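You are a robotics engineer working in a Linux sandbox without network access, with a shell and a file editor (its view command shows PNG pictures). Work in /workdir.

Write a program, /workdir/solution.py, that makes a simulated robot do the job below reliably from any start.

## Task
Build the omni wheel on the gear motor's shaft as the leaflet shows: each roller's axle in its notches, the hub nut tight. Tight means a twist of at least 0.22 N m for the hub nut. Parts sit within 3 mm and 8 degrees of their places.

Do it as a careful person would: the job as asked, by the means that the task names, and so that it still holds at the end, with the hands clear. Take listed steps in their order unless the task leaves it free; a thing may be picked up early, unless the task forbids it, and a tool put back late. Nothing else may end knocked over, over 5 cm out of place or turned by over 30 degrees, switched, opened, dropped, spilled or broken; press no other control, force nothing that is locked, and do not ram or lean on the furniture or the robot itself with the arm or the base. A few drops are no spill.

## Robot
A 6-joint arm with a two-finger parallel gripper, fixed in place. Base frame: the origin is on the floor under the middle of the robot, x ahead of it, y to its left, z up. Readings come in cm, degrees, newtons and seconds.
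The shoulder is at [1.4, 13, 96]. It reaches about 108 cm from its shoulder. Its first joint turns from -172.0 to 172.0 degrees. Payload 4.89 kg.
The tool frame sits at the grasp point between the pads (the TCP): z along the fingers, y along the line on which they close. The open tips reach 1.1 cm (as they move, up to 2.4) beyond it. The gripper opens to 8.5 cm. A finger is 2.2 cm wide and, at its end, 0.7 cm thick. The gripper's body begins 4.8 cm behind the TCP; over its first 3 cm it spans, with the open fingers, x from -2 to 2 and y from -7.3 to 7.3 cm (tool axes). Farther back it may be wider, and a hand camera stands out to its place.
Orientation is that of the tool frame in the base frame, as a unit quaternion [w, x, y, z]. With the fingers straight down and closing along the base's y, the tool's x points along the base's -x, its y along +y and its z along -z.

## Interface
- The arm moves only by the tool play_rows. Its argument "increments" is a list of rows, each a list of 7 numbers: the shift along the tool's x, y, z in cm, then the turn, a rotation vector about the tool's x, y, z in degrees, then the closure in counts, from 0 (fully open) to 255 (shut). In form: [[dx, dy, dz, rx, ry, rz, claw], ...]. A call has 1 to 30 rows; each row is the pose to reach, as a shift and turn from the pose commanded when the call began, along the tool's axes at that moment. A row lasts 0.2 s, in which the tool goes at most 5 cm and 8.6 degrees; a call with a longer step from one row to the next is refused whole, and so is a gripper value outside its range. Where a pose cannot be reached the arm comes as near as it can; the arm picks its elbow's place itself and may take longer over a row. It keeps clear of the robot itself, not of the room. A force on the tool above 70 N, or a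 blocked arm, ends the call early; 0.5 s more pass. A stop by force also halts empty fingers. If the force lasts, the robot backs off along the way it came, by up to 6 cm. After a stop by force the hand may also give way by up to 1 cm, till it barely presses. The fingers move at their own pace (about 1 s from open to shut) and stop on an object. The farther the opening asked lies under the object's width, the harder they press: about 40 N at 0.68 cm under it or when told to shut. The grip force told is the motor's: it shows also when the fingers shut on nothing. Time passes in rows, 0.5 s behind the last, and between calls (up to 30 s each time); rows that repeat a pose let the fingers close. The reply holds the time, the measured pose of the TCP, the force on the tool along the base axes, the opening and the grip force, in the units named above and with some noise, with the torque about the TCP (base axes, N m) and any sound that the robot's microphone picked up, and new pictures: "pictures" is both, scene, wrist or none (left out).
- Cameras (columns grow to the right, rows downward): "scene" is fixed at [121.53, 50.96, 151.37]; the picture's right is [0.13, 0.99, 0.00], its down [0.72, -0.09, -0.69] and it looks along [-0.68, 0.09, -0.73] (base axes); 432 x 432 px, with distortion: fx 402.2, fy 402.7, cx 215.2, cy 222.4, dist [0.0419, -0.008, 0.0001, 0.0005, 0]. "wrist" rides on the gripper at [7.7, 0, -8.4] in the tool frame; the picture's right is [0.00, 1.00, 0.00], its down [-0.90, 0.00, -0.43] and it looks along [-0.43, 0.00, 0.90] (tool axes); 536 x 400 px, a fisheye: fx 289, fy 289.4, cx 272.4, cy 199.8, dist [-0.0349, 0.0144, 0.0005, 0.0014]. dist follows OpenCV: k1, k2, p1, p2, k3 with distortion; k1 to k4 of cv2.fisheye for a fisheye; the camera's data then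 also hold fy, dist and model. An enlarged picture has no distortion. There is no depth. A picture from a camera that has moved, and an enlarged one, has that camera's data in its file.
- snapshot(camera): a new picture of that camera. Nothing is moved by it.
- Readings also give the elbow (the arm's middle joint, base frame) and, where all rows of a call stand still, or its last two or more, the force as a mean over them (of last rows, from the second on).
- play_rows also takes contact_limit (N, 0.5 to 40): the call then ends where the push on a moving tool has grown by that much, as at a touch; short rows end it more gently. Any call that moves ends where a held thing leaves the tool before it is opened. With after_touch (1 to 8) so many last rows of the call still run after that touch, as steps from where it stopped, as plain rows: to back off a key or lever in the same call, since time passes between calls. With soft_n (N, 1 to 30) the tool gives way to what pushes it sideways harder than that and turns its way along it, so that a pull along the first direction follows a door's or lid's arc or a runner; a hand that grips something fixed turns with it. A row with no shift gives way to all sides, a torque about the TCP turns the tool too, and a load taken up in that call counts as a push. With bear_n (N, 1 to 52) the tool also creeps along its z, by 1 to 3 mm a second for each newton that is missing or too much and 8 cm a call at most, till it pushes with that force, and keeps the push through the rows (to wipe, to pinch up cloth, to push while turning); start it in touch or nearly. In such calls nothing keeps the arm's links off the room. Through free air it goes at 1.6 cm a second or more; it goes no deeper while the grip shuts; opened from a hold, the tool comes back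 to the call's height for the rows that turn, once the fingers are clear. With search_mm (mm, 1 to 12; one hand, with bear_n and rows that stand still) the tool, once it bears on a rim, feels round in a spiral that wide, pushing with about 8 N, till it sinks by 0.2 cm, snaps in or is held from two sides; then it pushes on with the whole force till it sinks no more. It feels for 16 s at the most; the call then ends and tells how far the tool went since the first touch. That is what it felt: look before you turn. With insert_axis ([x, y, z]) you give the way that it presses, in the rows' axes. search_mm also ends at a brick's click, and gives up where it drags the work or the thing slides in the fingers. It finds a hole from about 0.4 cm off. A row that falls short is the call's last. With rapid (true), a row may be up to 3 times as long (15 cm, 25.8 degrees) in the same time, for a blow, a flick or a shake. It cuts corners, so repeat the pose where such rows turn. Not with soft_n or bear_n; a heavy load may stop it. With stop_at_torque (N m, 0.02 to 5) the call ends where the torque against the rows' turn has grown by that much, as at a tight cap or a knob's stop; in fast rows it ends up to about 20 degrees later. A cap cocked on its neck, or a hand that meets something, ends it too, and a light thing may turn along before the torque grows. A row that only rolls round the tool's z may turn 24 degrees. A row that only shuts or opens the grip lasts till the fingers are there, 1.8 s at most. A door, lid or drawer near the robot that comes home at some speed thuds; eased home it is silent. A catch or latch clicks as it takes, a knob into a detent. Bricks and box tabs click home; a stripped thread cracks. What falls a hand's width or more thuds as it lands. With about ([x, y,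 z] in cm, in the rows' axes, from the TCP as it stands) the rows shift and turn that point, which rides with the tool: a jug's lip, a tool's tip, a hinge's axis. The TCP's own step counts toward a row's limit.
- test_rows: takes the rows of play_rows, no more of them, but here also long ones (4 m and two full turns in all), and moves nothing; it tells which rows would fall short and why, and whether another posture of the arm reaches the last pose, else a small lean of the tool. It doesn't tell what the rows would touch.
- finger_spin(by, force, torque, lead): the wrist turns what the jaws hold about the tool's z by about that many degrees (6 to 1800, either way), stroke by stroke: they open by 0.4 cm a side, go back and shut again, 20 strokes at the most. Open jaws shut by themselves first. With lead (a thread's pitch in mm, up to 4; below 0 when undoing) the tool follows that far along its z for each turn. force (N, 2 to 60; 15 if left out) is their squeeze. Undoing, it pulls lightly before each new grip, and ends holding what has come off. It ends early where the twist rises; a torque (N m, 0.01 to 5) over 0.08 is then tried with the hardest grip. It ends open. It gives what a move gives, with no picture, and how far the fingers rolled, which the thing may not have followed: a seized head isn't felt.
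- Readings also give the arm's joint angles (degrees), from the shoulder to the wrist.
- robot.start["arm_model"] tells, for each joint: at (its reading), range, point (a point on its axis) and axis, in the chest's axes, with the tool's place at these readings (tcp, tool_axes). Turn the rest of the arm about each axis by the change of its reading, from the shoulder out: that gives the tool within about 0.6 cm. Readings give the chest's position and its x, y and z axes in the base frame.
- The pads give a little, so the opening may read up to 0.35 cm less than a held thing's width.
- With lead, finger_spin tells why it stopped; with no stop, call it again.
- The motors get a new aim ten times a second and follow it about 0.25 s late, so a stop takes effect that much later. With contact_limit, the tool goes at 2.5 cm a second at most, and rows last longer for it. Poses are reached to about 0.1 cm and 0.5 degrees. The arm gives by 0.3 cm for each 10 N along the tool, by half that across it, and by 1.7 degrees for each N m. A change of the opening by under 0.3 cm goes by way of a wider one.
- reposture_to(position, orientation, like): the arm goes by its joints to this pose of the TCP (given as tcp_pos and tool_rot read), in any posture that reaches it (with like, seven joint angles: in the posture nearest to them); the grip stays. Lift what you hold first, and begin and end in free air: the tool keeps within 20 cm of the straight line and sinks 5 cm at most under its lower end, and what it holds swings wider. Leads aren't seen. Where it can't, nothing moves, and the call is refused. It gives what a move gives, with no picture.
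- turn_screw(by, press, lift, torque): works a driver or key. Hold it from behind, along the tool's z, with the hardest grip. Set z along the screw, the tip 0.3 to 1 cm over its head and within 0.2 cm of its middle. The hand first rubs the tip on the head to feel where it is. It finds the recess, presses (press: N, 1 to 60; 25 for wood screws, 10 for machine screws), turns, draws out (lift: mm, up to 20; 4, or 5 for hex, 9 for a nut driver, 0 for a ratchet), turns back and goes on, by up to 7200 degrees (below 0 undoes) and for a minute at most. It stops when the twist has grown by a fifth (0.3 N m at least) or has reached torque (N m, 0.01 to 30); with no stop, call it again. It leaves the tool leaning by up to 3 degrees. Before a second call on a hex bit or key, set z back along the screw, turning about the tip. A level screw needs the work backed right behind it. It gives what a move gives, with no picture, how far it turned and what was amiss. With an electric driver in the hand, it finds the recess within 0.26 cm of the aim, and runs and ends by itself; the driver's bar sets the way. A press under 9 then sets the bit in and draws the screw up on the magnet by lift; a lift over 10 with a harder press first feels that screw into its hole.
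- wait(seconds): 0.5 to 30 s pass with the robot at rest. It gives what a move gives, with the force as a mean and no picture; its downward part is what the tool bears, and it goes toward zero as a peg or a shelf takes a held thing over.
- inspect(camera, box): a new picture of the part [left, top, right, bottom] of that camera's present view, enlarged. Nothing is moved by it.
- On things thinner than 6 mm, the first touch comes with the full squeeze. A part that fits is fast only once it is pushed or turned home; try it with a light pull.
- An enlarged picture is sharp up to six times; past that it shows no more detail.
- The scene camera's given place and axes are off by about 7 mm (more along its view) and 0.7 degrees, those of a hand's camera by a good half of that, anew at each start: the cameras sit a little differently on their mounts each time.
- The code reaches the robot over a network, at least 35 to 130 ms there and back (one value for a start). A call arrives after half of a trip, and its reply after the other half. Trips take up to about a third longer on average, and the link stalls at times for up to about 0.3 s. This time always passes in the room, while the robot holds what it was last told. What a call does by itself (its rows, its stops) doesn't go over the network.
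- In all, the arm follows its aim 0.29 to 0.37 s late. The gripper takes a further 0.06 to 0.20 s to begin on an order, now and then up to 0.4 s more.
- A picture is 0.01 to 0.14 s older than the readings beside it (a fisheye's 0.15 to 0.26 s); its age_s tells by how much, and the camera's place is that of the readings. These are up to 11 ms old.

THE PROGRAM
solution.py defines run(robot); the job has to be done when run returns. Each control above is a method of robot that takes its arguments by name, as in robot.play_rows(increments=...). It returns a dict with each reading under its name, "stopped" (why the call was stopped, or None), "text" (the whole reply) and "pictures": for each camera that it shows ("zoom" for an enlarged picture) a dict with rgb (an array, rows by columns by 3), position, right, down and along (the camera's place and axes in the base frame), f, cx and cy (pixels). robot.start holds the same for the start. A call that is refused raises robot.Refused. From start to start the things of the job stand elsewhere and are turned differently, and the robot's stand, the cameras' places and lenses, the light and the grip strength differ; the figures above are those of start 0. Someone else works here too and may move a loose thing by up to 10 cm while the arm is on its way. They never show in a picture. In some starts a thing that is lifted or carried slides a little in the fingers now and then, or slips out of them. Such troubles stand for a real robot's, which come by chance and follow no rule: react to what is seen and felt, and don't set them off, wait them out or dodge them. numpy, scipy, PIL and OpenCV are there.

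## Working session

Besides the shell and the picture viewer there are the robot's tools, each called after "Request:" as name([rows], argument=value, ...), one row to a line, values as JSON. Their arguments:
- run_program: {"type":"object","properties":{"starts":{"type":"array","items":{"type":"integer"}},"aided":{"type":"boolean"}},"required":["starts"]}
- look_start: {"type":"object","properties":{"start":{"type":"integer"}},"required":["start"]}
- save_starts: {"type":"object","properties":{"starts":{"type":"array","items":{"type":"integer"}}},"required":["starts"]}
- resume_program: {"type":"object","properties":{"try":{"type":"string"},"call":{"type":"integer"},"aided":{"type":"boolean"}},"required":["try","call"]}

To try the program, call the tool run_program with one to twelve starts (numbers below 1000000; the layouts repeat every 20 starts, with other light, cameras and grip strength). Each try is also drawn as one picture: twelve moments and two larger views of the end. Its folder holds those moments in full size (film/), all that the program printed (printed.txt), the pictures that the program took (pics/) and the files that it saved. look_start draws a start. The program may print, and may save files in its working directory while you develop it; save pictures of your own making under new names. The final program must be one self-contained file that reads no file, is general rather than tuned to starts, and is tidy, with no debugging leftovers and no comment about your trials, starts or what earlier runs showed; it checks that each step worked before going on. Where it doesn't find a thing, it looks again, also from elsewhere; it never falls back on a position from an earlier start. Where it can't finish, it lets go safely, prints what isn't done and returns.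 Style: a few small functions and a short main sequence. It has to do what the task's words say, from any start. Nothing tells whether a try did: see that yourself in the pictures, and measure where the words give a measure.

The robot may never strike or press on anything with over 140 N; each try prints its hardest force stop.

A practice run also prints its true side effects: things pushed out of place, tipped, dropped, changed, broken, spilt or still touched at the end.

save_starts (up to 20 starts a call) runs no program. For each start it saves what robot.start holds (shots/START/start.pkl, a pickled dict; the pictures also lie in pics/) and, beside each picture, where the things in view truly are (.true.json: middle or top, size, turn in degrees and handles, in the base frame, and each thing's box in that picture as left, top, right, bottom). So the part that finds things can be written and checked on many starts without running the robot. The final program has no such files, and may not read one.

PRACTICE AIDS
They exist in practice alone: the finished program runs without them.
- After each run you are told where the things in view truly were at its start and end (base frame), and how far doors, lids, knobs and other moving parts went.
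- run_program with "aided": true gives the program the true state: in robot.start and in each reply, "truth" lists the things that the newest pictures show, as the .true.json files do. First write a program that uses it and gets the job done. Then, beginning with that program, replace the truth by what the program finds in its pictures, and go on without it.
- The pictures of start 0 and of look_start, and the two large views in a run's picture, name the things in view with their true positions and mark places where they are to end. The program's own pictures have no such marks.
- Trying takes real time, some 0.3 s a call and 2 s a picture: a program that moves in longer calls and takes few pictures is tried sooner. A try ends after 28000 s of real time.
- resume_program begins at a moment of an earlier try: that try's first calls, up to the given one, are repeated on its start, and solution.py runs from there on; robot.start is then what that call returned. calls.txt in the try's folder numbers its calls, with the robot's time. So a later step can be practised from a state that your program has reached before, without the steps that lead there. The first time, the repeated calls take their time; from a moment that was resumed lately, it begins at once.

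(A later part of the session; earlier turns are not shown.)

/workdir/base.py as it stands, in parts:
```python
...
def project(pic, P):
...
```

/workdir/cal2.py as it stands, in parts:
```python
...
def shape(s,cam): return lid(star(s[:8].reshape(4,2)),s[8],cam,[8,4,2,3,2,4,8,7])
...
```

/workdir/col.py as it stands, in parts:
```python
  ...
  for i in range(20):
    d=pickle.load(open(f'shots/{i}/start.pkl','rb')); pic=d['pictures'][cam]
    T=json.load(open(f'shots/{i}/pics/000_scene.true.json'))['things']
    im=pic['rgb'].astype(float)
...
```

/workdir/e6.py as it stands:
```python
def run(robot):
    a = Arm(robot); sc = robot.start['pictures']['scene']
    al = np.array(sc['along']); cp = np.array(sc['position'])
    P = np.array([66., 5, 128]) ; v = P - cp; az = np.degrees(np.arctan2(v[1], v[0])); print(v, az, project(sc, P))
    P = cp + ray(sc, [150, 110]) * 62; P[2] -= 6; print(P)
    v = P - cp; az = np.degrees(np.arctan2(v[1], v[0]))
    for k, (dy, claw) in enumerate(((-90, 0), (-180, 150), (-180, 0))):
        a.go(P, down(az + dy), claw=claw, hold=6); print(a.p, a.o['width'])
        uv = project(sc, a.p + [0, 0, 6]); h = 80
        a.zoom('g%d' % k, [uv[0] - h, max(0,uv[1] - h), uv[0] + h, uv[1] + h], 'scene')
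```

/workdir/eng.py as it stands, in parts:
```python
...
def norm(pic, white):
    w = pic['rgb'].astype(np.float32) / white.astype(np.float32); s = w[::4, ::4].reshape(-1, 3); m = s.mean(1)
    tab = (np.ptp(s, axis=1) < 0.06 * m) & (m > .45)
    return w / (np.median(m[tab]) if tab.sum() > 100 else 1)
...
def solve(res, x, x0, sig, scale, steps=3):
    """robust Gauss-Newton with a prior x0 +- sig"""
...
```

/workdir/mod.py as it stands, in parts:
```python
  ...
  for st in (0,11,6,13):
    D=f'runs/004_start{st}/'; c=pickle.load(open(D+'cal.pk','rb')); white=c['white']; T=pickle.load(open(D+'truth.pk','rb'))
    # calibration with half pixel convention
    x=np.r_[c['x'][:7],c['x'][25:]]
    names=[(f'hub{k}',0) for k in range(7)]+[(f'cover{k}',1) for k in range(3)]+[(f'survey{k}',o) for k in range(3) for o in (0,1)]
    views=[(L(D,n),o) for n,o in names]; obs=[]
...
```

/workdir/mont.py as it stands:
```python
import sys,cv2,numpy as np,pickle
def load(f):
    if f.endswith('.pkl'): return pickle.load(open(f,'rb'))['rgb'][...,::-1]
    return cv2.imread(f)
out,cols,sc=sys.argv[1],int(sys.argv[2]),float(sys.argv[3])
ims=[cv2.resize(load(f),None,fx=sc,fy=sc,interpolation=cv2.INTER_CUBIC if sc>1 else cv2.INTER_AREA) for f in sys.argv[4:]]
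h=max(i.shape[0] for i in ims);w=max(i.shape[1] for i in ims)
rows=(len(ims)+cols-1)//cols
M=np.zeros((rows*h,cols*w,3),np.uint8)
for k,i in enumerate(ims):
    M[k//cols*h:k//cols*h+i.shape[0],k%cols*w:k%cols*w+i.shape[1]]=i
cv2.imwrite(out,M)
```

Request:
run_program(starts=[12], aided=true)

```text
start 12: the program ran to its end; ended at 11 s after 6 calls; force stops 0; side effects: none; picture: runs/007_start12/film.png
truly, at the start (base frame, cm): notched hub middle [36.4, 71.5, 75.5], turned 86.0 degrees; hub cover middle [75.9, 68.4, 74.9], turned 94.0 degrees; roller middle [60.1, 74.0, 75.3], turned 125.0 degrees; roller middle [37.9, 58.2, 75.3], turned -95.0 degrees; roller middle [49.3, 59.5, 75.3], turned 48.0 degrees; roller middle [57.5, 60.3, 75.3], turned -103.0 degrees; roller middle [57.9, 51.2, 76.1], turned 0.0 degrees; roller middle [45.8, 47.1, 76.0], turned 179.0 degrees; hub nut middle [49.0, 77.7, 74.8], turned -86.0 degrees
truly, at the end (base frame, cm): notched hub middle [36.4, 71.5, 75.5], turned 86.0 degrees; hub cover middle [75.9, 68.4, 74.9], turned 94.0 degrees; roller middle [60.1, 74.0, 75.3], turned 125.0 degrees; roller middle [37.9, 58.2, 75.3], turned -95.0 degrees; roller middle [49.3, 59.5, 75.3], turned 48.0 degrees; roller middle [57.5, 60.3, 75.3], turned -103.0 degrees; roller middle [57.9, 51.2, 76.1], turned 0.0 degrees; roller middle [45.8, 47.1, 76.0], turned 179.0 degrees; hub nut middle [49.0, 77.7, 74.8], turned -86.0 degrees
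[-59.96 -31.22 -14.01] -152.4948880667619 [-137.51862158   83.23235735]
[ 67.44525355  41.22075471 116.13496792]
[ 67.58  41.08 116.2 ] 8.53
[ 67.22  41.42 116.08] 3.58
[ 67.51  41.23 116.1 ] 8.53
```

```bash
cd /workdir; cat > gv.py <<'EOF'
from base import *
import glob
ims=[]
for k in range(3):
    p=pickle.load(open(sorted(glob.glob('runs/*/g%d.pkl'%k))[-1],'rb')); im=np.clip((p['rgb'][...,::-1]/255.)**.6*255,0,255).astype(np.uint8); im=cv2.resize(im,None,fx=1.4,fy=1.4,interpolation=cv2.INTER_CUBIC)
    ax=0 if k==0 else 1
    for u in range(-12,13,2):
        for z in range(-16,4,2):
            q=np.zeros(3); q[ax]=u; q[2]=z; uv=project(p,p['tcp']+p['R']@q)*1.4
            cv2.circle(im,tuple(uv.astype(int)),3 if (u==0 or z==0) else 1,(0,255,255),-1)
    ims.append(im)
cv2.imwrite('v/a.png',np.hstack(ims))
EOF
python3 gv.py
```

```text
(no output)
```

View /workdir/v/a.png

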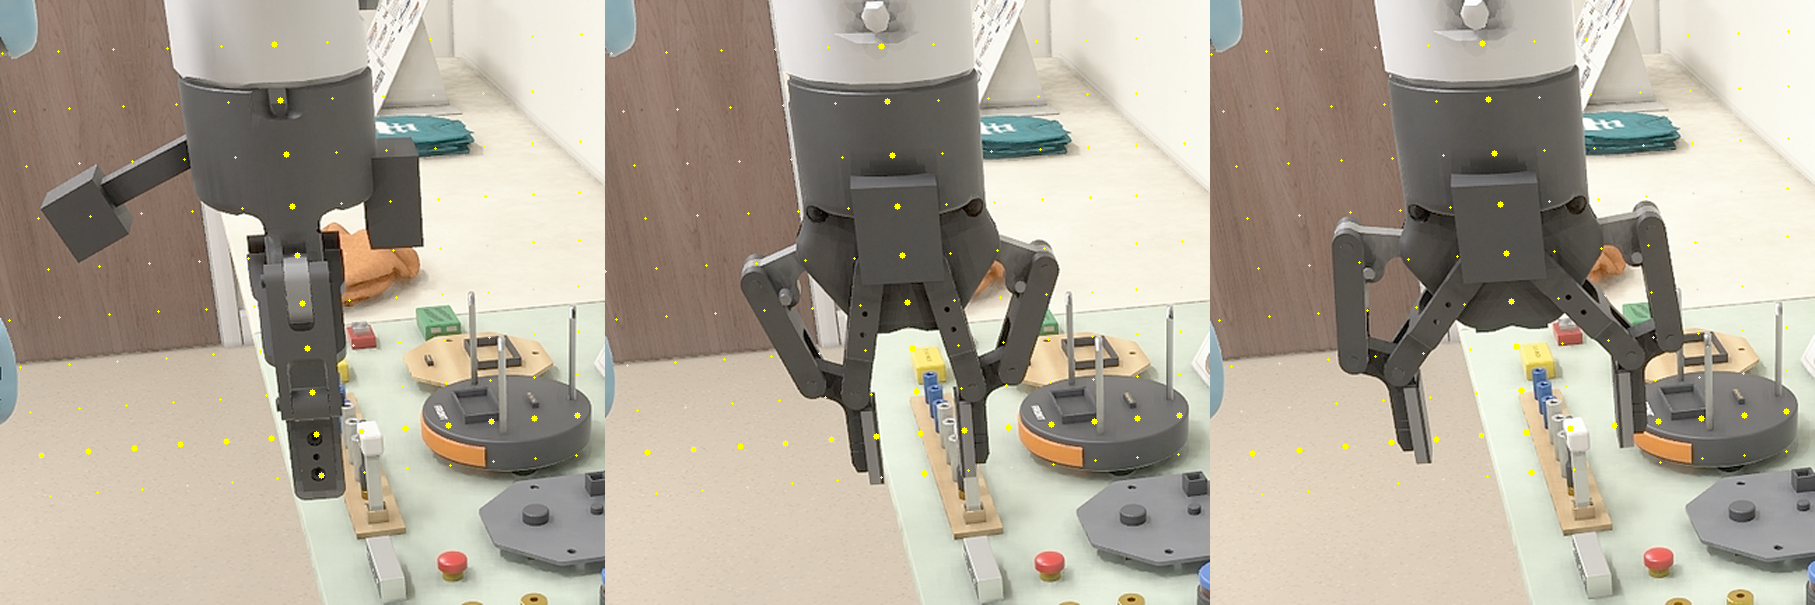

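```bash
cd /workdir; cat > p1_sight.py <<'EOF'
"""Builds the omni wheel on the gear motor: hub, six rollers, cover, nut.

Lengths are in cm. A pose is a 4 x 4 matrix in the base frame.
"""
from collections import namedtuple
from itertools import product

import cv2
import numpy as np
from numpy.linalg import inv, norm
from scipy.spatial.transform import Rotation

# The kit. Heights on the motor count from the bench top, those on the wheel from the hub's underside.
HUB_ARM = [(2.876, 0.42), (5.332, 0.422), (6.993, 1.364), (7.219, 0.595)]
COVER_ARM = [(2.872, 0.418), (5.487, 0.418), (6.935, 1.252), (7.13, 0.58)]
ROLLER_MID, ROLLER_END, ROLLER_HALF = 1.393, 1.083, 2.115
PLATE_HALF, PLATE_TOP, NUT_RADIUS = 4.99, 0.5, 1.74
SHOULDER, HEX_TOP, SHAFT_TIP = 7.0, 9.9, 12.05
ARMS_TOP, BOSS_TOP, COVER_HEIGHT = 1.2, 3.0, 1.9
AXLE_RADIUS, AXLE_HEIGHT = 6.0, 0.85
PITCH_MM, TIGHT_NM = 1.25, 0.22

# The robot.
UPPER_ARM, FOREARM, SIDE_STEP, WRIST, HAND = 42.5, 39.2, 13.4, 10.0, 24.2
CAMERA_AT, CAMERA_TILT = (7.69, 0.0, -8.42), 25.5
BENCH_BELOW_CHEST = 22.0
TRAVEL = 17.0


class Setback(Exception):
    """A step did not work out and has to be begun anew."""


# ---------------------------------------------------------------- geometry

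def pose_of(shift=(0, 0, 0), turn=(0, 0, 0)):
    """A pose from a shift and a rotation vector in degrees."""
    pose = np.eye(4)
    pose[:3, :3] = cv2.Rodrigues(np.radians(np.array(turn, float)))[0]
    pose[:3, 3] = shift
    return pose


def spin(degrees):
    return pose_of(turn=(0, 0, degrees))


def raised(pose, height):
    return pose_of((0, 0, height)) @ pose


def turn_of(pose):
    return Rotation.from_matrix(pose[:3, :3]).as_rotvec(degrees=True)


def carry(pose, points):
    return np.asarray(points, float) @ pose[:3, :3].T + pose[:3, 3]


def unit(v):
    return v / (norm(v, axis=-1, keepdims=True) + 1e-12)


def heading(v):
    return np.degrees(np.arctan2(v[1], v[0]))


def toward(degrees):
    return np.array([np.cos(np.radians(degrees)), np.sin(np.radians(degrees)), 0.0])


def wrap(degrees, period=360):
    return (degrees + period / 2) % period - period / 2


def slant(axis):
    """Degrees between an axis and straight up."""
    return np.degrees(np.arccos(np.clip(axis[2], -1, 1)))


def apart(a, b):
    """Level distance between two poses."""
    return norm(a[:2, 3] - b[:2, 3])


def circle(radius, count):
    angles = np.arange(count) * 2 * np.pi / count
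    return radius * np.c_[np.cos(angles), np.sin(angles)]


def star(half_arm):
    arm = np.vstack([np.array(half_arm) * [1, -1], half_arm[::-1]])
    return np.vstack([arm @ spin(60 * k)[:2, :2].T for k in range(6)])


# ---------------------------------------------------------------- outlines of the parts

def rim(polygon, height, eye, counts, near_side=False):
    """Points and tangents on a level polygon's edges, on those that face away from the eye or toward it."""
    points, tangents = [], []
    for i, (a, b) in enumerate(zip(polygon, np.roll(polygon, -1, 0))):
        count = counts[i % len(counts)]
        points += [[*(a + (b - a) * (k + 1) / (count + 1)), height] for k in range(count)]
        tangents += [[*unit(b - a), 0]] * count
    points, tangents = np.array(points), np.array(tangents)
    facing = np.cross(unit(eye - points), tangents)[:, 2]
    keep = facing > 0.3 if near_side else facing < 0.05
    return points[keep], tangents[keep]


def star_outline(half_arm, height):
    return lambda eye: rim(star(half_arm), height, eye, [8, 4, 2, 3, 2, 4, 8, 7])


def plate_outline(eye):
    return rim(PLATE.footprint, PLATE_TOP, eye, [30])


def nut_outline(eye):
    top = rim(circle(NUT_RADIUS, 96), 1.57, eye, [1])
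    foot = rim(circle(NUT_RADIUS, 96), 0.25, eye, [1], near_side=True)
    return np.vstack([top[0], foot[0]]), np.vstack([top[1], foot[1]])


def roller_outline(eye):
    """The barrel's silhouette; its axle lies along x."""
    bulge = (ROLLER_MID - ROLLER_END) / ROLLER_HALF ** 2
    along = np.tile(np.linspace(-0.92, 0.92, 24) * ROLLER_HALF, 2)
    radius = ROLLER_MID - bulge * along ** 2
    grazing = np.arccos(np.clip((radius - 2 * bulge * along * (eye[0] - along)) / norm(eye[1:]), -1, 1))
    angle = np.arctan2(eye[2], eye[1]) + grazing * np.repeat([1, -1], 24)
    points = [np.c_[along, radius * np.cos(angle), radius * np.sin(angle)]]
    tangents = [unit(np.cross(eye - points[0], np.c_[2 * bulge * along, np.cos(angle), np.sin(angle)]))]
    ring = circle(1, 36)
    for end in (-1, 1):
        edge = np.c_[np.full(36, end * ROLLER_HALF), ROLLER_END * ring]
        sight = unit(eye - edge)
        side = (sight * np.c_[np.full(36, 2 * bulge * end * ROLLER_HALF), ring]).sum(1)
        face = sight[:, 0] * end
        keep = (side > 0.1) & (face < 0) | (side < -0.1) & (face > 0.3)
        points.append(edge[keep])
        tangents.append((np.c_[np.zeros(36), -ring[:, 1], ring[:, 0]] * np.sign(sight[:, :1]))[keep])
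    return np.vstack(points), np.vstack(tangents)


# rest: height of the part's origin when it lies on the bench; period: degrees after which it looks the same;
# rough: how far its true edge may lie from the outline.
Part = namedtuple("Part", "name colour outline footprint rest period rough")
BARREL = np.array([(-2.1, -1.1), (-0.8, -1.4), (0.8, -1.4), (2.1, -1.1), (2.1, 1.1), (0.8, 1.4), (-0.8, 1.4), (-2.1, 1.1)])
HUB = Part("hub", "blue", star_outline(HUB_ARM, 1.15), star(HUB_ARM), 0.0, 60, 0.05)
COVER = Part("cover", "yellow", star_outline(COVER_ARM, 0.46), star(COVER_ARM), 0.0, 60, 0.05)
ROLLER = Part("roller", "red", roller_outline, BARREL, 1.3, 180, 0.05)
NUT = Part("nut", "dark", nut_outline, circle(1.8, 24), 0.0, 5, 0.1)
PLATE = Part("motor", "dark", plate_outline, PLATE_HALF * np.array([(1, -1), (1, 1), (-1, 1), (-1, -1)]), 0.0, 90, 0.06)


# ---------------------------------------------------------------- pictures

CONTRAST = {"blue": (-1, 0, 1), "red": (1, -1.3, 0), "yellow": (0.5, 0.5, -1), "dark": (-0.3, -0.4, -0.3)}


def ramp(x, zero, one):
    return np.clip((x - zero) / (one - zero), 0, 1)


def likeness(pixels, colour):
    """0 to 1 for each pixel; pixels are scaled so that the bench top reads (1, 1, 1)."""
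    light = pixels.mean(-1) + 0.01
    r, g, b = np.moveaxis(pixels + 0.01, -1, 0) / (3 * light)
    if colour == "blue":
        return ramp(b - r, 0.10, 0.28)
    if colour == "red":
        return ramp(r - g, 0.20, 0.38)
    if colour == "yellow":
        return ramp(g - b, 0.15, 0.27) * ramp(g, 0.3, 0.35)
    if colour == "dark":
        return ramp(light, 0.55, 0.35) * ramp(abs(r - b), 0.25, 0.15)
    if colour == "wood":
        return ramp(r - b, 0.12, 0.16) * ramp(r - b, 0.42, 0.34) * ramp(r - g, 0.28, 0.2)
    return ramp(g, 0.318, 0.326) * ramp(abs(r - b), 0.07, 0.04) * ramp(light, 0.4, 0.55)


class Shot:
    """A picture with its camera. mount is the error of the camera's given place: shift, then turn."""

    def __init__(self, picture, bench_colour, mount):
        self.picture, self.mount = picture, mount
        self.given = np.eye(4)
        self.given[:3, :3] = Rotation.from_matrix(np.array([picture[k] for k in ("right", "down", "along")]).T).as_matrix()
        self.given[:3, 3] = picture["position"]
        self.tool = self.given @ inv(pose_of(CAMERA_AT, (0, -CAMERA_TILT, 0)) @ spin(90))
        self.pixels = picture["rgb"].astype(np.float32) / np.float32(bench_colour)
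        sample = self.pixels[::4, ::4].reshape(-1, 3)
        light = sample.mean(1)
        bench = (np.ptp(sample, axis=1) < 0.06 * light) & (light > 0.45)
        if bench.sum() > 100:
            self.pixels /= np.median(light[bench])

    def camera(self, mount=None):
        mount = self.mount if mount is None else mount
        return self.given @ pose_of(mount[:3], mount[3:])

    def project(self, points, mount=None):
        pic = self.picture
        seen = carry(inv(self.camera(mount)), points)
        off = norm(seen[..., :2], axis=-1, keepdims=True) + 1e-9
        fisheye = pic.get("model") == "fisheye"
        bend = np.arctan2(off, seen[..., 2:]) if fisheye else off / np.maximum(seen[..., 2:], 1e-3)
        factors = list(pic.get("dist", ()))[:4 if fisheye else 2]
        bend = bend * (1 + sum(k * np.minimum(bend, 1.6) ** (2 * i + 2) for i, k in enumerate(factors)))
        return seen[..., :2] / off * bend * [pic["f"], pic.get("fy", pic["f"])] + [pic["cx"] - 0.5, pic["cy"] - 0.5]

    def sample(self, at):
        at = np.clip(at, -1e4, 1e4).astype(np.float32)
        return cv2.remap(self.pixels, at[..., 0], at[..., 1], cv2.INTER_LINEAR, borderMode=cv2.BORDER_REPLICATE)

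    def inside(self, at, border=4):
        return ((at > border) & (at < np.array(self.pixels.shape[1::-1]) - 1 - border)).all(-1)

    def clear(self, points):
        """Which points are in the picture and, in a hand camera's, not behind the open fingers."""
        good = self.inside(self.project(points))
        if self.picture.get("model") == "radial":
            return good
        seen = unit(carry(inv(self.camera()), points))
        between = (abs(seen[..., 0]) < 0.24) & (seen[..., 1] < 0.5)
        return good & (seen[..., 2] > 0.55) & ((seen[..., 1] < 0.11) | between)


class Chart:
    """The view from straight above onto a level plane, merged from several shots, colour by colour."""

    def __init__(self, shots, centre, half, step=0.25):
        ticks = np.arange(-half, half, step)
        x, y = np.meshgrid(centre[0] + ticks, centre[1] + ticks)
        self.points, self.step = np.dstack([x, y, np.full_like(x, centre[2])]), step
        self.layers = {colour: np.zeros(x.shape, np.float32) for colour in (*CONTRAST, "wood", "bench")}
        total = np.full(x.shape, 1e-6, np.float32)
        for shot in shots:
            weight = shot.clear(self.points) * unit(shot.camera()[:3, 3] - self.points)[..., 2] ** 4
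            pixels = shot.sample(shot.project(self.points))
            total += weight
            for colour, layer in self.layers.items():
                layer += weight * likeness(pixels, colour)
        for layer in self.layers.values():
            layer /= total

    def stencils(self, part, yaw):
        """The part's footprint and a band round it, each summing to one."""
        size = int(abs(part.footprint).max() * 1.45 / self.step) + int(1 / self.step)
        body = np.zeros((2 * size + 1,) * 2, np.uint8)
        corners = part.footprint @ spin(yaw)[:2, :2].T / self.step + size
        cv2.fillPoly(body, [np.int32(corners * 16)], 1, shift=4)
        gap = cv2.distanceTransform(1 - body, cv2.DIST_L2, 3) * self.step
        band = (gap > 0.3) & (gap < 1.1)
        return np.float32(body / body.sum()), np.float32(band / band.sum())

    def find(self, part, least=0.4):
        """Level poses at which the part's footprint shows, the best first."""
        own = self.layers[part.colour]
        plain = self.layers["bench"] + self.layers["wood"]
        foreign = own + (0.6 if part.colour == "dark" else 0.1) * (1 - np.minimum(plain, 1))
        yaws = np.arange(0, part.period, 10 if part is ROLLER else 5)
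        scores = np.array([cv2.filter2D(own, -1, body) - cv2.filter2D(foreign, -1, band)
                           for body, band in (self.stencils(part, yaw) for yaw in yaws)])
        score, found = scores.max(0), []
        while score.max() > least:
            at = np.unravel_index(score.argmax(), score.shape)
            found.append(pose_of(self.points[at], (0, 0, yaws[scores[(slice(None), *at)].argmax()])))
            dbg_scores.append(round(float(score.max()), 2))  #DBG
            local = carry(inv(found[-1]), self.points)[..., :2]
            score[(abs(local) < abs(part.footprint).max(0) + 0.9).all(-1)] = 0
        return found


def trace(shot, part, pose, reach):
    """Seeks the part's edge across its expected outline. Gives the points with a hit, the hits, their normals,
    the pixels per cm and how many points were tried."""
    eye = carry(inv(pose), shot.camera()[:3, 3])
    points, tangents = part.outline(eye)
    at = shot.project(carry(pose, points))
    run = unit(shot.project(carry(pose, points + 0.01 * tangents)) - at)
    normals = np.c_[-run[:, 1], run[:, 0]]
    scale = shot.picture["f"] / norm(eye)
    span, k = max(3, int(reach * scale)), 4
    offsets = np.arange(-span - k, span + k + 1)
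    profiles = shot.sample(at[:, None] + normals[:, None] * offsets[:, None])
    sums = np.cumsum(np.pad(likeness(profiles, part.colour), ((0, 0), (1, 0))), 1)
    i, rows = np.arange(k, len(offsets) - k), np.arange(len(points))
    steps = (sums[:, i] - sums[:, i - k] - sums[:, i + k + 1] + sums[:, i + 1]) / k
    best = np.argmax(steps - 0.15 * abs(offsets[i]) / span, 1)
    window = profiles[rows[:, None], best[:, None] + np.arange(2 * k + 1)] @ np.float32(CONTRAST[part.colour])
    fall = np.maximum(-np.diff(window), 0) ** 2
    hits = at + normals * (offsets[best] + fall @ (np.arange(2 * k) + 0.5) / (fall.sum(1) + 1e-9))[:, None]
    good = (steps[rows, best] > 0.55) & shot.inside(hits)
    return points[good], hits[good], normals[good], scale, max(shot.inside(at).sum(), len(points) / 2)


def fit(shots, part, guess, slack, reach=0.8, mount_slack=(0,) * 6):
    """The pose that lays the part's outline on its edges in all shots, the share of the outline that fits in
    the worst shot, and the camera's mount. slack: how far each of shift and turn may differ from the guess."""
    start = np.r_[np.zeros(6), shots[0].mount]
    spread = np.r_[slack, mount_slack].astype(float)
    free, x = np.flatnonzero(spread), start.copy()

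    def misses(x):
        pose = guess @ pose_of(x[:3], x[3:6])
        return [((shot.project(carry(pose, points), x[6:]) - hits) * normals).sum(1) / scale
                for shot, (points, hits, normals, scale, _) in zip(shots, marks)]

    for width in reach * np.array([1, 1, 0.6, 0.35, 0.2, 0.1, 0.07]):
        marks = [trace(shot, part, guess @ pose_of(x[:3], x[3:6]), max(width, 2 * part.rough)) for shot in shots]
        noise = max(width / 4, part.rough / 2.5)
        for _ in range(3):
            miss = np.concatenate(misses(x))
            slopes = np.array([np.concatenate(misses(x + 1e-3 * np.eye(12)[i])) - miss for i in free]) / 1e-3
            weights = 1 / (noise ** 2 + miss ** 2)
            x[free] -= np.linalg.solve(slopes * weights @ slopes.T + np.diag(spread[free] ** -2),
                                       slopes @ (weights * miss) + (x - start)[free] / spread[free] ** 2)
        if any(mount_slack):
            shots[0].mount[:] = x[6:]
    share = min((abs(miss) < part.rough).sum() / mark[4] for miss, mark in zip(misses(x), marks))
    dbg_fit(shots, part, guess @ pose_of(x[:3], x[3:6]), share)  #DBG
    return guess @ pose_of(x[:3], x[3:6]), share


def hexagon_yaw(shot, centre):
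    """The heading of a corner of the shaft's hexagon, from the directions of the edges on its top."""
    x, y = np.meshgrid(*[np.arange(-0.9, 0.9, 0.01)] * 2)
    grey = shot.sample(shot.project(centre + np.dstack([x, y, 0 * x]))).mean(-1)
    grey = cv2.GaussianBlur(grey, (0, 0), 1.5)
    slope = cv2.Scharr(grey, -1, 1, 0) + 1j * cv2.Scharr(grey, -1, 0, 1)
    ring = (np.hypot(x, y) > 0.54) & (np.hypot(x, y) < 0.72)
    return np.degrees(np.angle((abs(slope) ** 2 * np.exp(6j * np.angle(slope)))[ring].sum())) / 6 + 30
EOF
cat > dbg.py <<'EOF'
dbg_scores = []
dbg_last = {}
dbg_n = [0]
def dbg_fit(shots, part, pose, share): dbg_last[part.name] = (shots, part, pose, share)
def dbg_draw(tag, *names):
    import os
    ims = {}
    for name in names:
        if name not in dbg_last: continue
        shots, part, pose, share = dbg_last[name]
        for s in shots:
            im = ims.setdefault(id(s), s.picture['rgb'][..., ::-1].copy())
            P, _ = part.outline(carry(inv(pose), s.camera()[:3, 3]))
            for u in np.clip(s.project(carry(pose, P)), -1e3, 1e4): cv2.circle(im, tuple(int(v) for v in np.round(u)), 1, (255, 255, 0), -1)
    if ims:
        os.makedirs('dbg', exist_ok=True); dbg_n[0] += 1
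        cv2.imwrite('dbg/%03d_%s.jpg' % (dbg_n[0], tag), np.hstack([cv2.copyMakeBorder(i, 0, 536 - i.shape[0], 0, 0, 0) for i in ims.values()]))
def dbg_p(pose):
    e = Rotation.from_matrix(pose[:3, :3]).as_euler('ZYX', degrees=True)
    return '[%.2f %.2f %.2f | %.1f %.1f %.1f]' % (*pose[:3, 3], *e)
def log(*a): print(*[dbg_p(x) if isinstance(x, np.ndarray) and x.shape == (4, 4) else np.round(x, 2) if isinstance(x, (float, np.floating, np.ndarray)) else x for x in a], flush=True)
EOF
cat > t1.py <<'EOF'
exec(open('p1_sight.py').read()+open('dbg.py').read())
import pickle,json,time
np.set_printoptions(precision=2,suppress=True,linewidth=200)
def rough_colour(pic): return np.array([.93,1,.86])*np.percentile(pic['rgb'][...,1],75)
def bench_colour(shot,c): return np.median(cv2.remap(shot.picture['rgb'],*np.float32(shot.project(np.c_[circle(9,120),np.zeros(120)]+c))[None].transpose(2,0,1),1,borderMode=1)[0],0)
for i in range(20):
    d=pickle.load(open(f'shots/{i}/start.pkl','rb')); pic=d['pictures']['scene']; T=json.load(open(f'shots/{i}/pics/000_scene.true.json'))['things']
    t=time.time(); s=Shot(pic,rough_colour(pic),np.zeros(6)); c=Chart([s],(6,0,75),115,.4)
    out=''
    for part,tr in ((HUB,T[0]),(COVER,T[1])):
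        dbg_scores.clear(); f=c.find(part,.2); out+=f' {part.name} {dbg_scores[:3]} {f[0][:2,3]-tr["centre"][:2] if f else None}'
    print(i,out,round(time.time()-t,1))
for st in (0,11,6,13):
    D=f'runs/004_start{st}/'; L=lambda n:pickle.load(open(D+n+'.pkl','rb')); T=pickle.load(open(D+'truth.pk','rb')); c6=pickle.load(open(D+'cal6.pk','rb')); m=np.r_[c6[3:],-np.degrees(c6[:3])]
    w=pickle.load(open(D+'cal.pk','rb'))['white']; shots=[Shot(L(f'survey{k}'),w,m) for k in range(3)]; H=np.array(T['notched hub'][0]['centre'])
    c=Chart(shots,(H[0],H[1],75),65)
    for part,n in ((HUB,'notched hub'),(COVER,'hub cover'),(ROLLER,'roller'),(NUT,'hub nut'),(PLATE,None)):
        dbg_scores.clear(); f=c.find(part,.2); print(st,part.name,[(s,round(min(norm(p[:2,3]-t['centre'][:2]) for t in T[n]),1) if n else p[:2,3]) for s,p in zip(dbg_scores,f)][:9])
    l=c.layers; im=np.dstack([l['blue']+.5*l['dark'],.5*l['bench']+l['yellow']+.3*l['wood']+.5*l['dark'],l['red']+l['yellow']+.6*l['wood']+.5*l['dark']]); cv2.imwrite(f'v/c{st}.png',np.clip(im*255,0,255)[::-1])
    P={0:[52.973,66.822],11:[53.036,61.923],6:[81.263,13.398],13:[59.271,-49.377]}[st]
    print('hex',hexagon_yaw(Shot(L('shaft0'),w,m),np.array([*P,83.9])), Shot(L('shaft0'),w,m).tool[:3,3]-L('shaft0')['tcp'], turn_of(inv(Shot(L('shaft0'),w,m).tool)@np.block([[L('shaft0')['R'],np.zeros((3,1))],[0,0,0,1]])))
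EOF
export OMP_NUM_THREADS=1; python3 t1.py 2>&1 | sed 's/np.float64//g'; python3 mont.py v/a.png 4 .85 v/c{0,11,6,13}.png
```

```text
[ WARN:0@35.010] global loadsave.cpp:1063 imwrite_ Unsupported depth image for selected encoder is fallbacked to CV_8U.
0  hub [0.67, 0.28] [-0.4  1.9] cover [0.53, 0.23] [0.3 1.1] 1.5
1  hub [0.6, 0.29, 0.23] [-3.3 -0.4] cover [0.62, 0.25] [-2.  -0.2] 1.5
2  hub [0.78, 0.34] [0.1 1.1] cover [0.53] [-0.7  1.7] 1.4
3  hub [0.63, 0.28, 0.2] [0.5 1.5] cover [0.62] [0.7 0.7] 1.4
4  hub [0.58, 0.3, 0.24] [-3.2  1.4] cover [0.57, 0.25] [-1.8  0.7] 1.5
5  hub [0.72, 0.3] [0.  1.5] cover [0.45, 0.21] [0.4 1. ] 1.4
6  hub [0.75, 0.3] [-0.5 -0.3] cover [0.32] [-1.8 -0.8] 1.4
7  hub [0.58, 0.23] [0.4 1.3] cover [0.44] [0.6 1. ] 1.4
8  hub [0.66, 0.27] [-1.4 -2. ] cover [0.44] [-0.5 -1.8] 1.4
9  hub [0.67, 0.29] [ 0.7 -0.8] cover [0.46] [ 0.2 -0.5] 1.4
10  hub [0.81, 0.33] [-0.5  1.6] cover [0.48] [-1.2  1.8] 1.4
11  hub [0.76, 0.3] [-0.6 -0.5] cover [0.39] [-0.6 -0.5] 1.4
12  hub [0.57, 0.28] [ 0.2 -0.5] cover [0.51] [ 0.3 -0.6] 1.3
13  hub [0.73, 0.3] [0.6 0. ] cover [0.45, 0.3] [ 0.7 -0.4] 1.7
14  hub [0.71, 0.29] [-0.5  1.1] cover [0.52, 0.24] [-0.2  0.9] 1.7
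15  hub [0.6, 0.29, 0.22] [-1.7 -2.7] cover [0.54] [-1.8 -2. ] 1.6
16  hub [0.69, 0.28] [1.4 0.8] cover [0.46] [1.4 0.9] 1.6
17  hub [0.71, 0.27] [-1.2 -1.2] cover [0.58, 0.2] [-1.1 -0.7] 1.6
18  hub [0.77, 0.3] [-0.1  0.4] cover [0.51] [-0.6  0.6] 1.9
19  hub [0.7, 0.28] [ 1.3 -0.1] cover [0.63] [ 1.  -0.8] 1.9
0 hub [(0.83, (0.0)), (0.31, (18.7))]
0 cover [(0.56, (0.6))]
0 roller [(0.84, (0.1)), (0.83, (0.1)), (0.83, (0.2)), (0.83, (0.2)), (0.82, (0.2)), (0.82, (0.4)), (0.56, (35.5)), (0.5, (18.4)), (0.46, (21.9))]
0 nut [(0.75, (0.3)), (0.24, (57.1))]
0 motor [(0.62, array([52.75, 66.6 ]))]
hex 31.803738 [ 0.02  0.01 -0.  ] [ 0.02  0.   -0.06]
11 hub [(0.82, (0.0)), (0.32, (14.8))]
11 cover [(0.5, (0.2))]
11 roller [(0.82, (0.2)), (0.81, (0.2)), (0.81, (0.3)), (0.81, (0.1)), (0.78, (0.3)), (0.77, (0.4)), (0.52, (17.3)), (0.41, (56.5)), (0.38, (26.7))]
11 nut [(0.24, (1.1))]
11 motor [(0.49, array([52.9 , 61.45])), (0.26, array([-13.1,  67.7]))]
hex 29.917301 [ 0.04  0.03 -0.01] [ 0.01  0.08 -0.03]
6 hub [(0.85, (0.2)), (0.32, (15.5))]
6 cover [(0.55, (0.4))]
6 roller [(0.88, (0.2)), (0.86, (0.2)), (0.82, (0.2)), (0.8, (0.3)), (0.73, (0.1)), (0.69, (0.1)), (0.55, (16.5)), (0.49, (44.5)), (0.41, (41.4))]
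6 nut [(0.92, (0.1)), (0.21, (12.3))]
6 motor [(0.6, array([80.85, 13.25])), (0.2, array([38.1, 63. ]))]
hex 45.90398 [-0.   -0.02  0.  ] [ 0.03 -0.08  0.01]
13 hub [(0.82, (0.0)), (0.32, (18.6))]
13 cover [(0.53, (0.5))]
13 roller [(0.83, (0.1)), (0.78, (0.5)), (0.77, (0.2)), (0.76, (0.1)), (0.72, (0.2)), (0.68, (0.4)), (0.67, (38.9)), (0.63, (36.0)), (0.6, (30.9))]
13 nut [(0.86, (0.1)), (0.25, (66.0))]
13 motor [(0.45, array([ 59.15, -49.45]))]
hex 15.639416 [-0.01 -0.02 -0.02] [ 0.02  0.08 -0.1 ]
```

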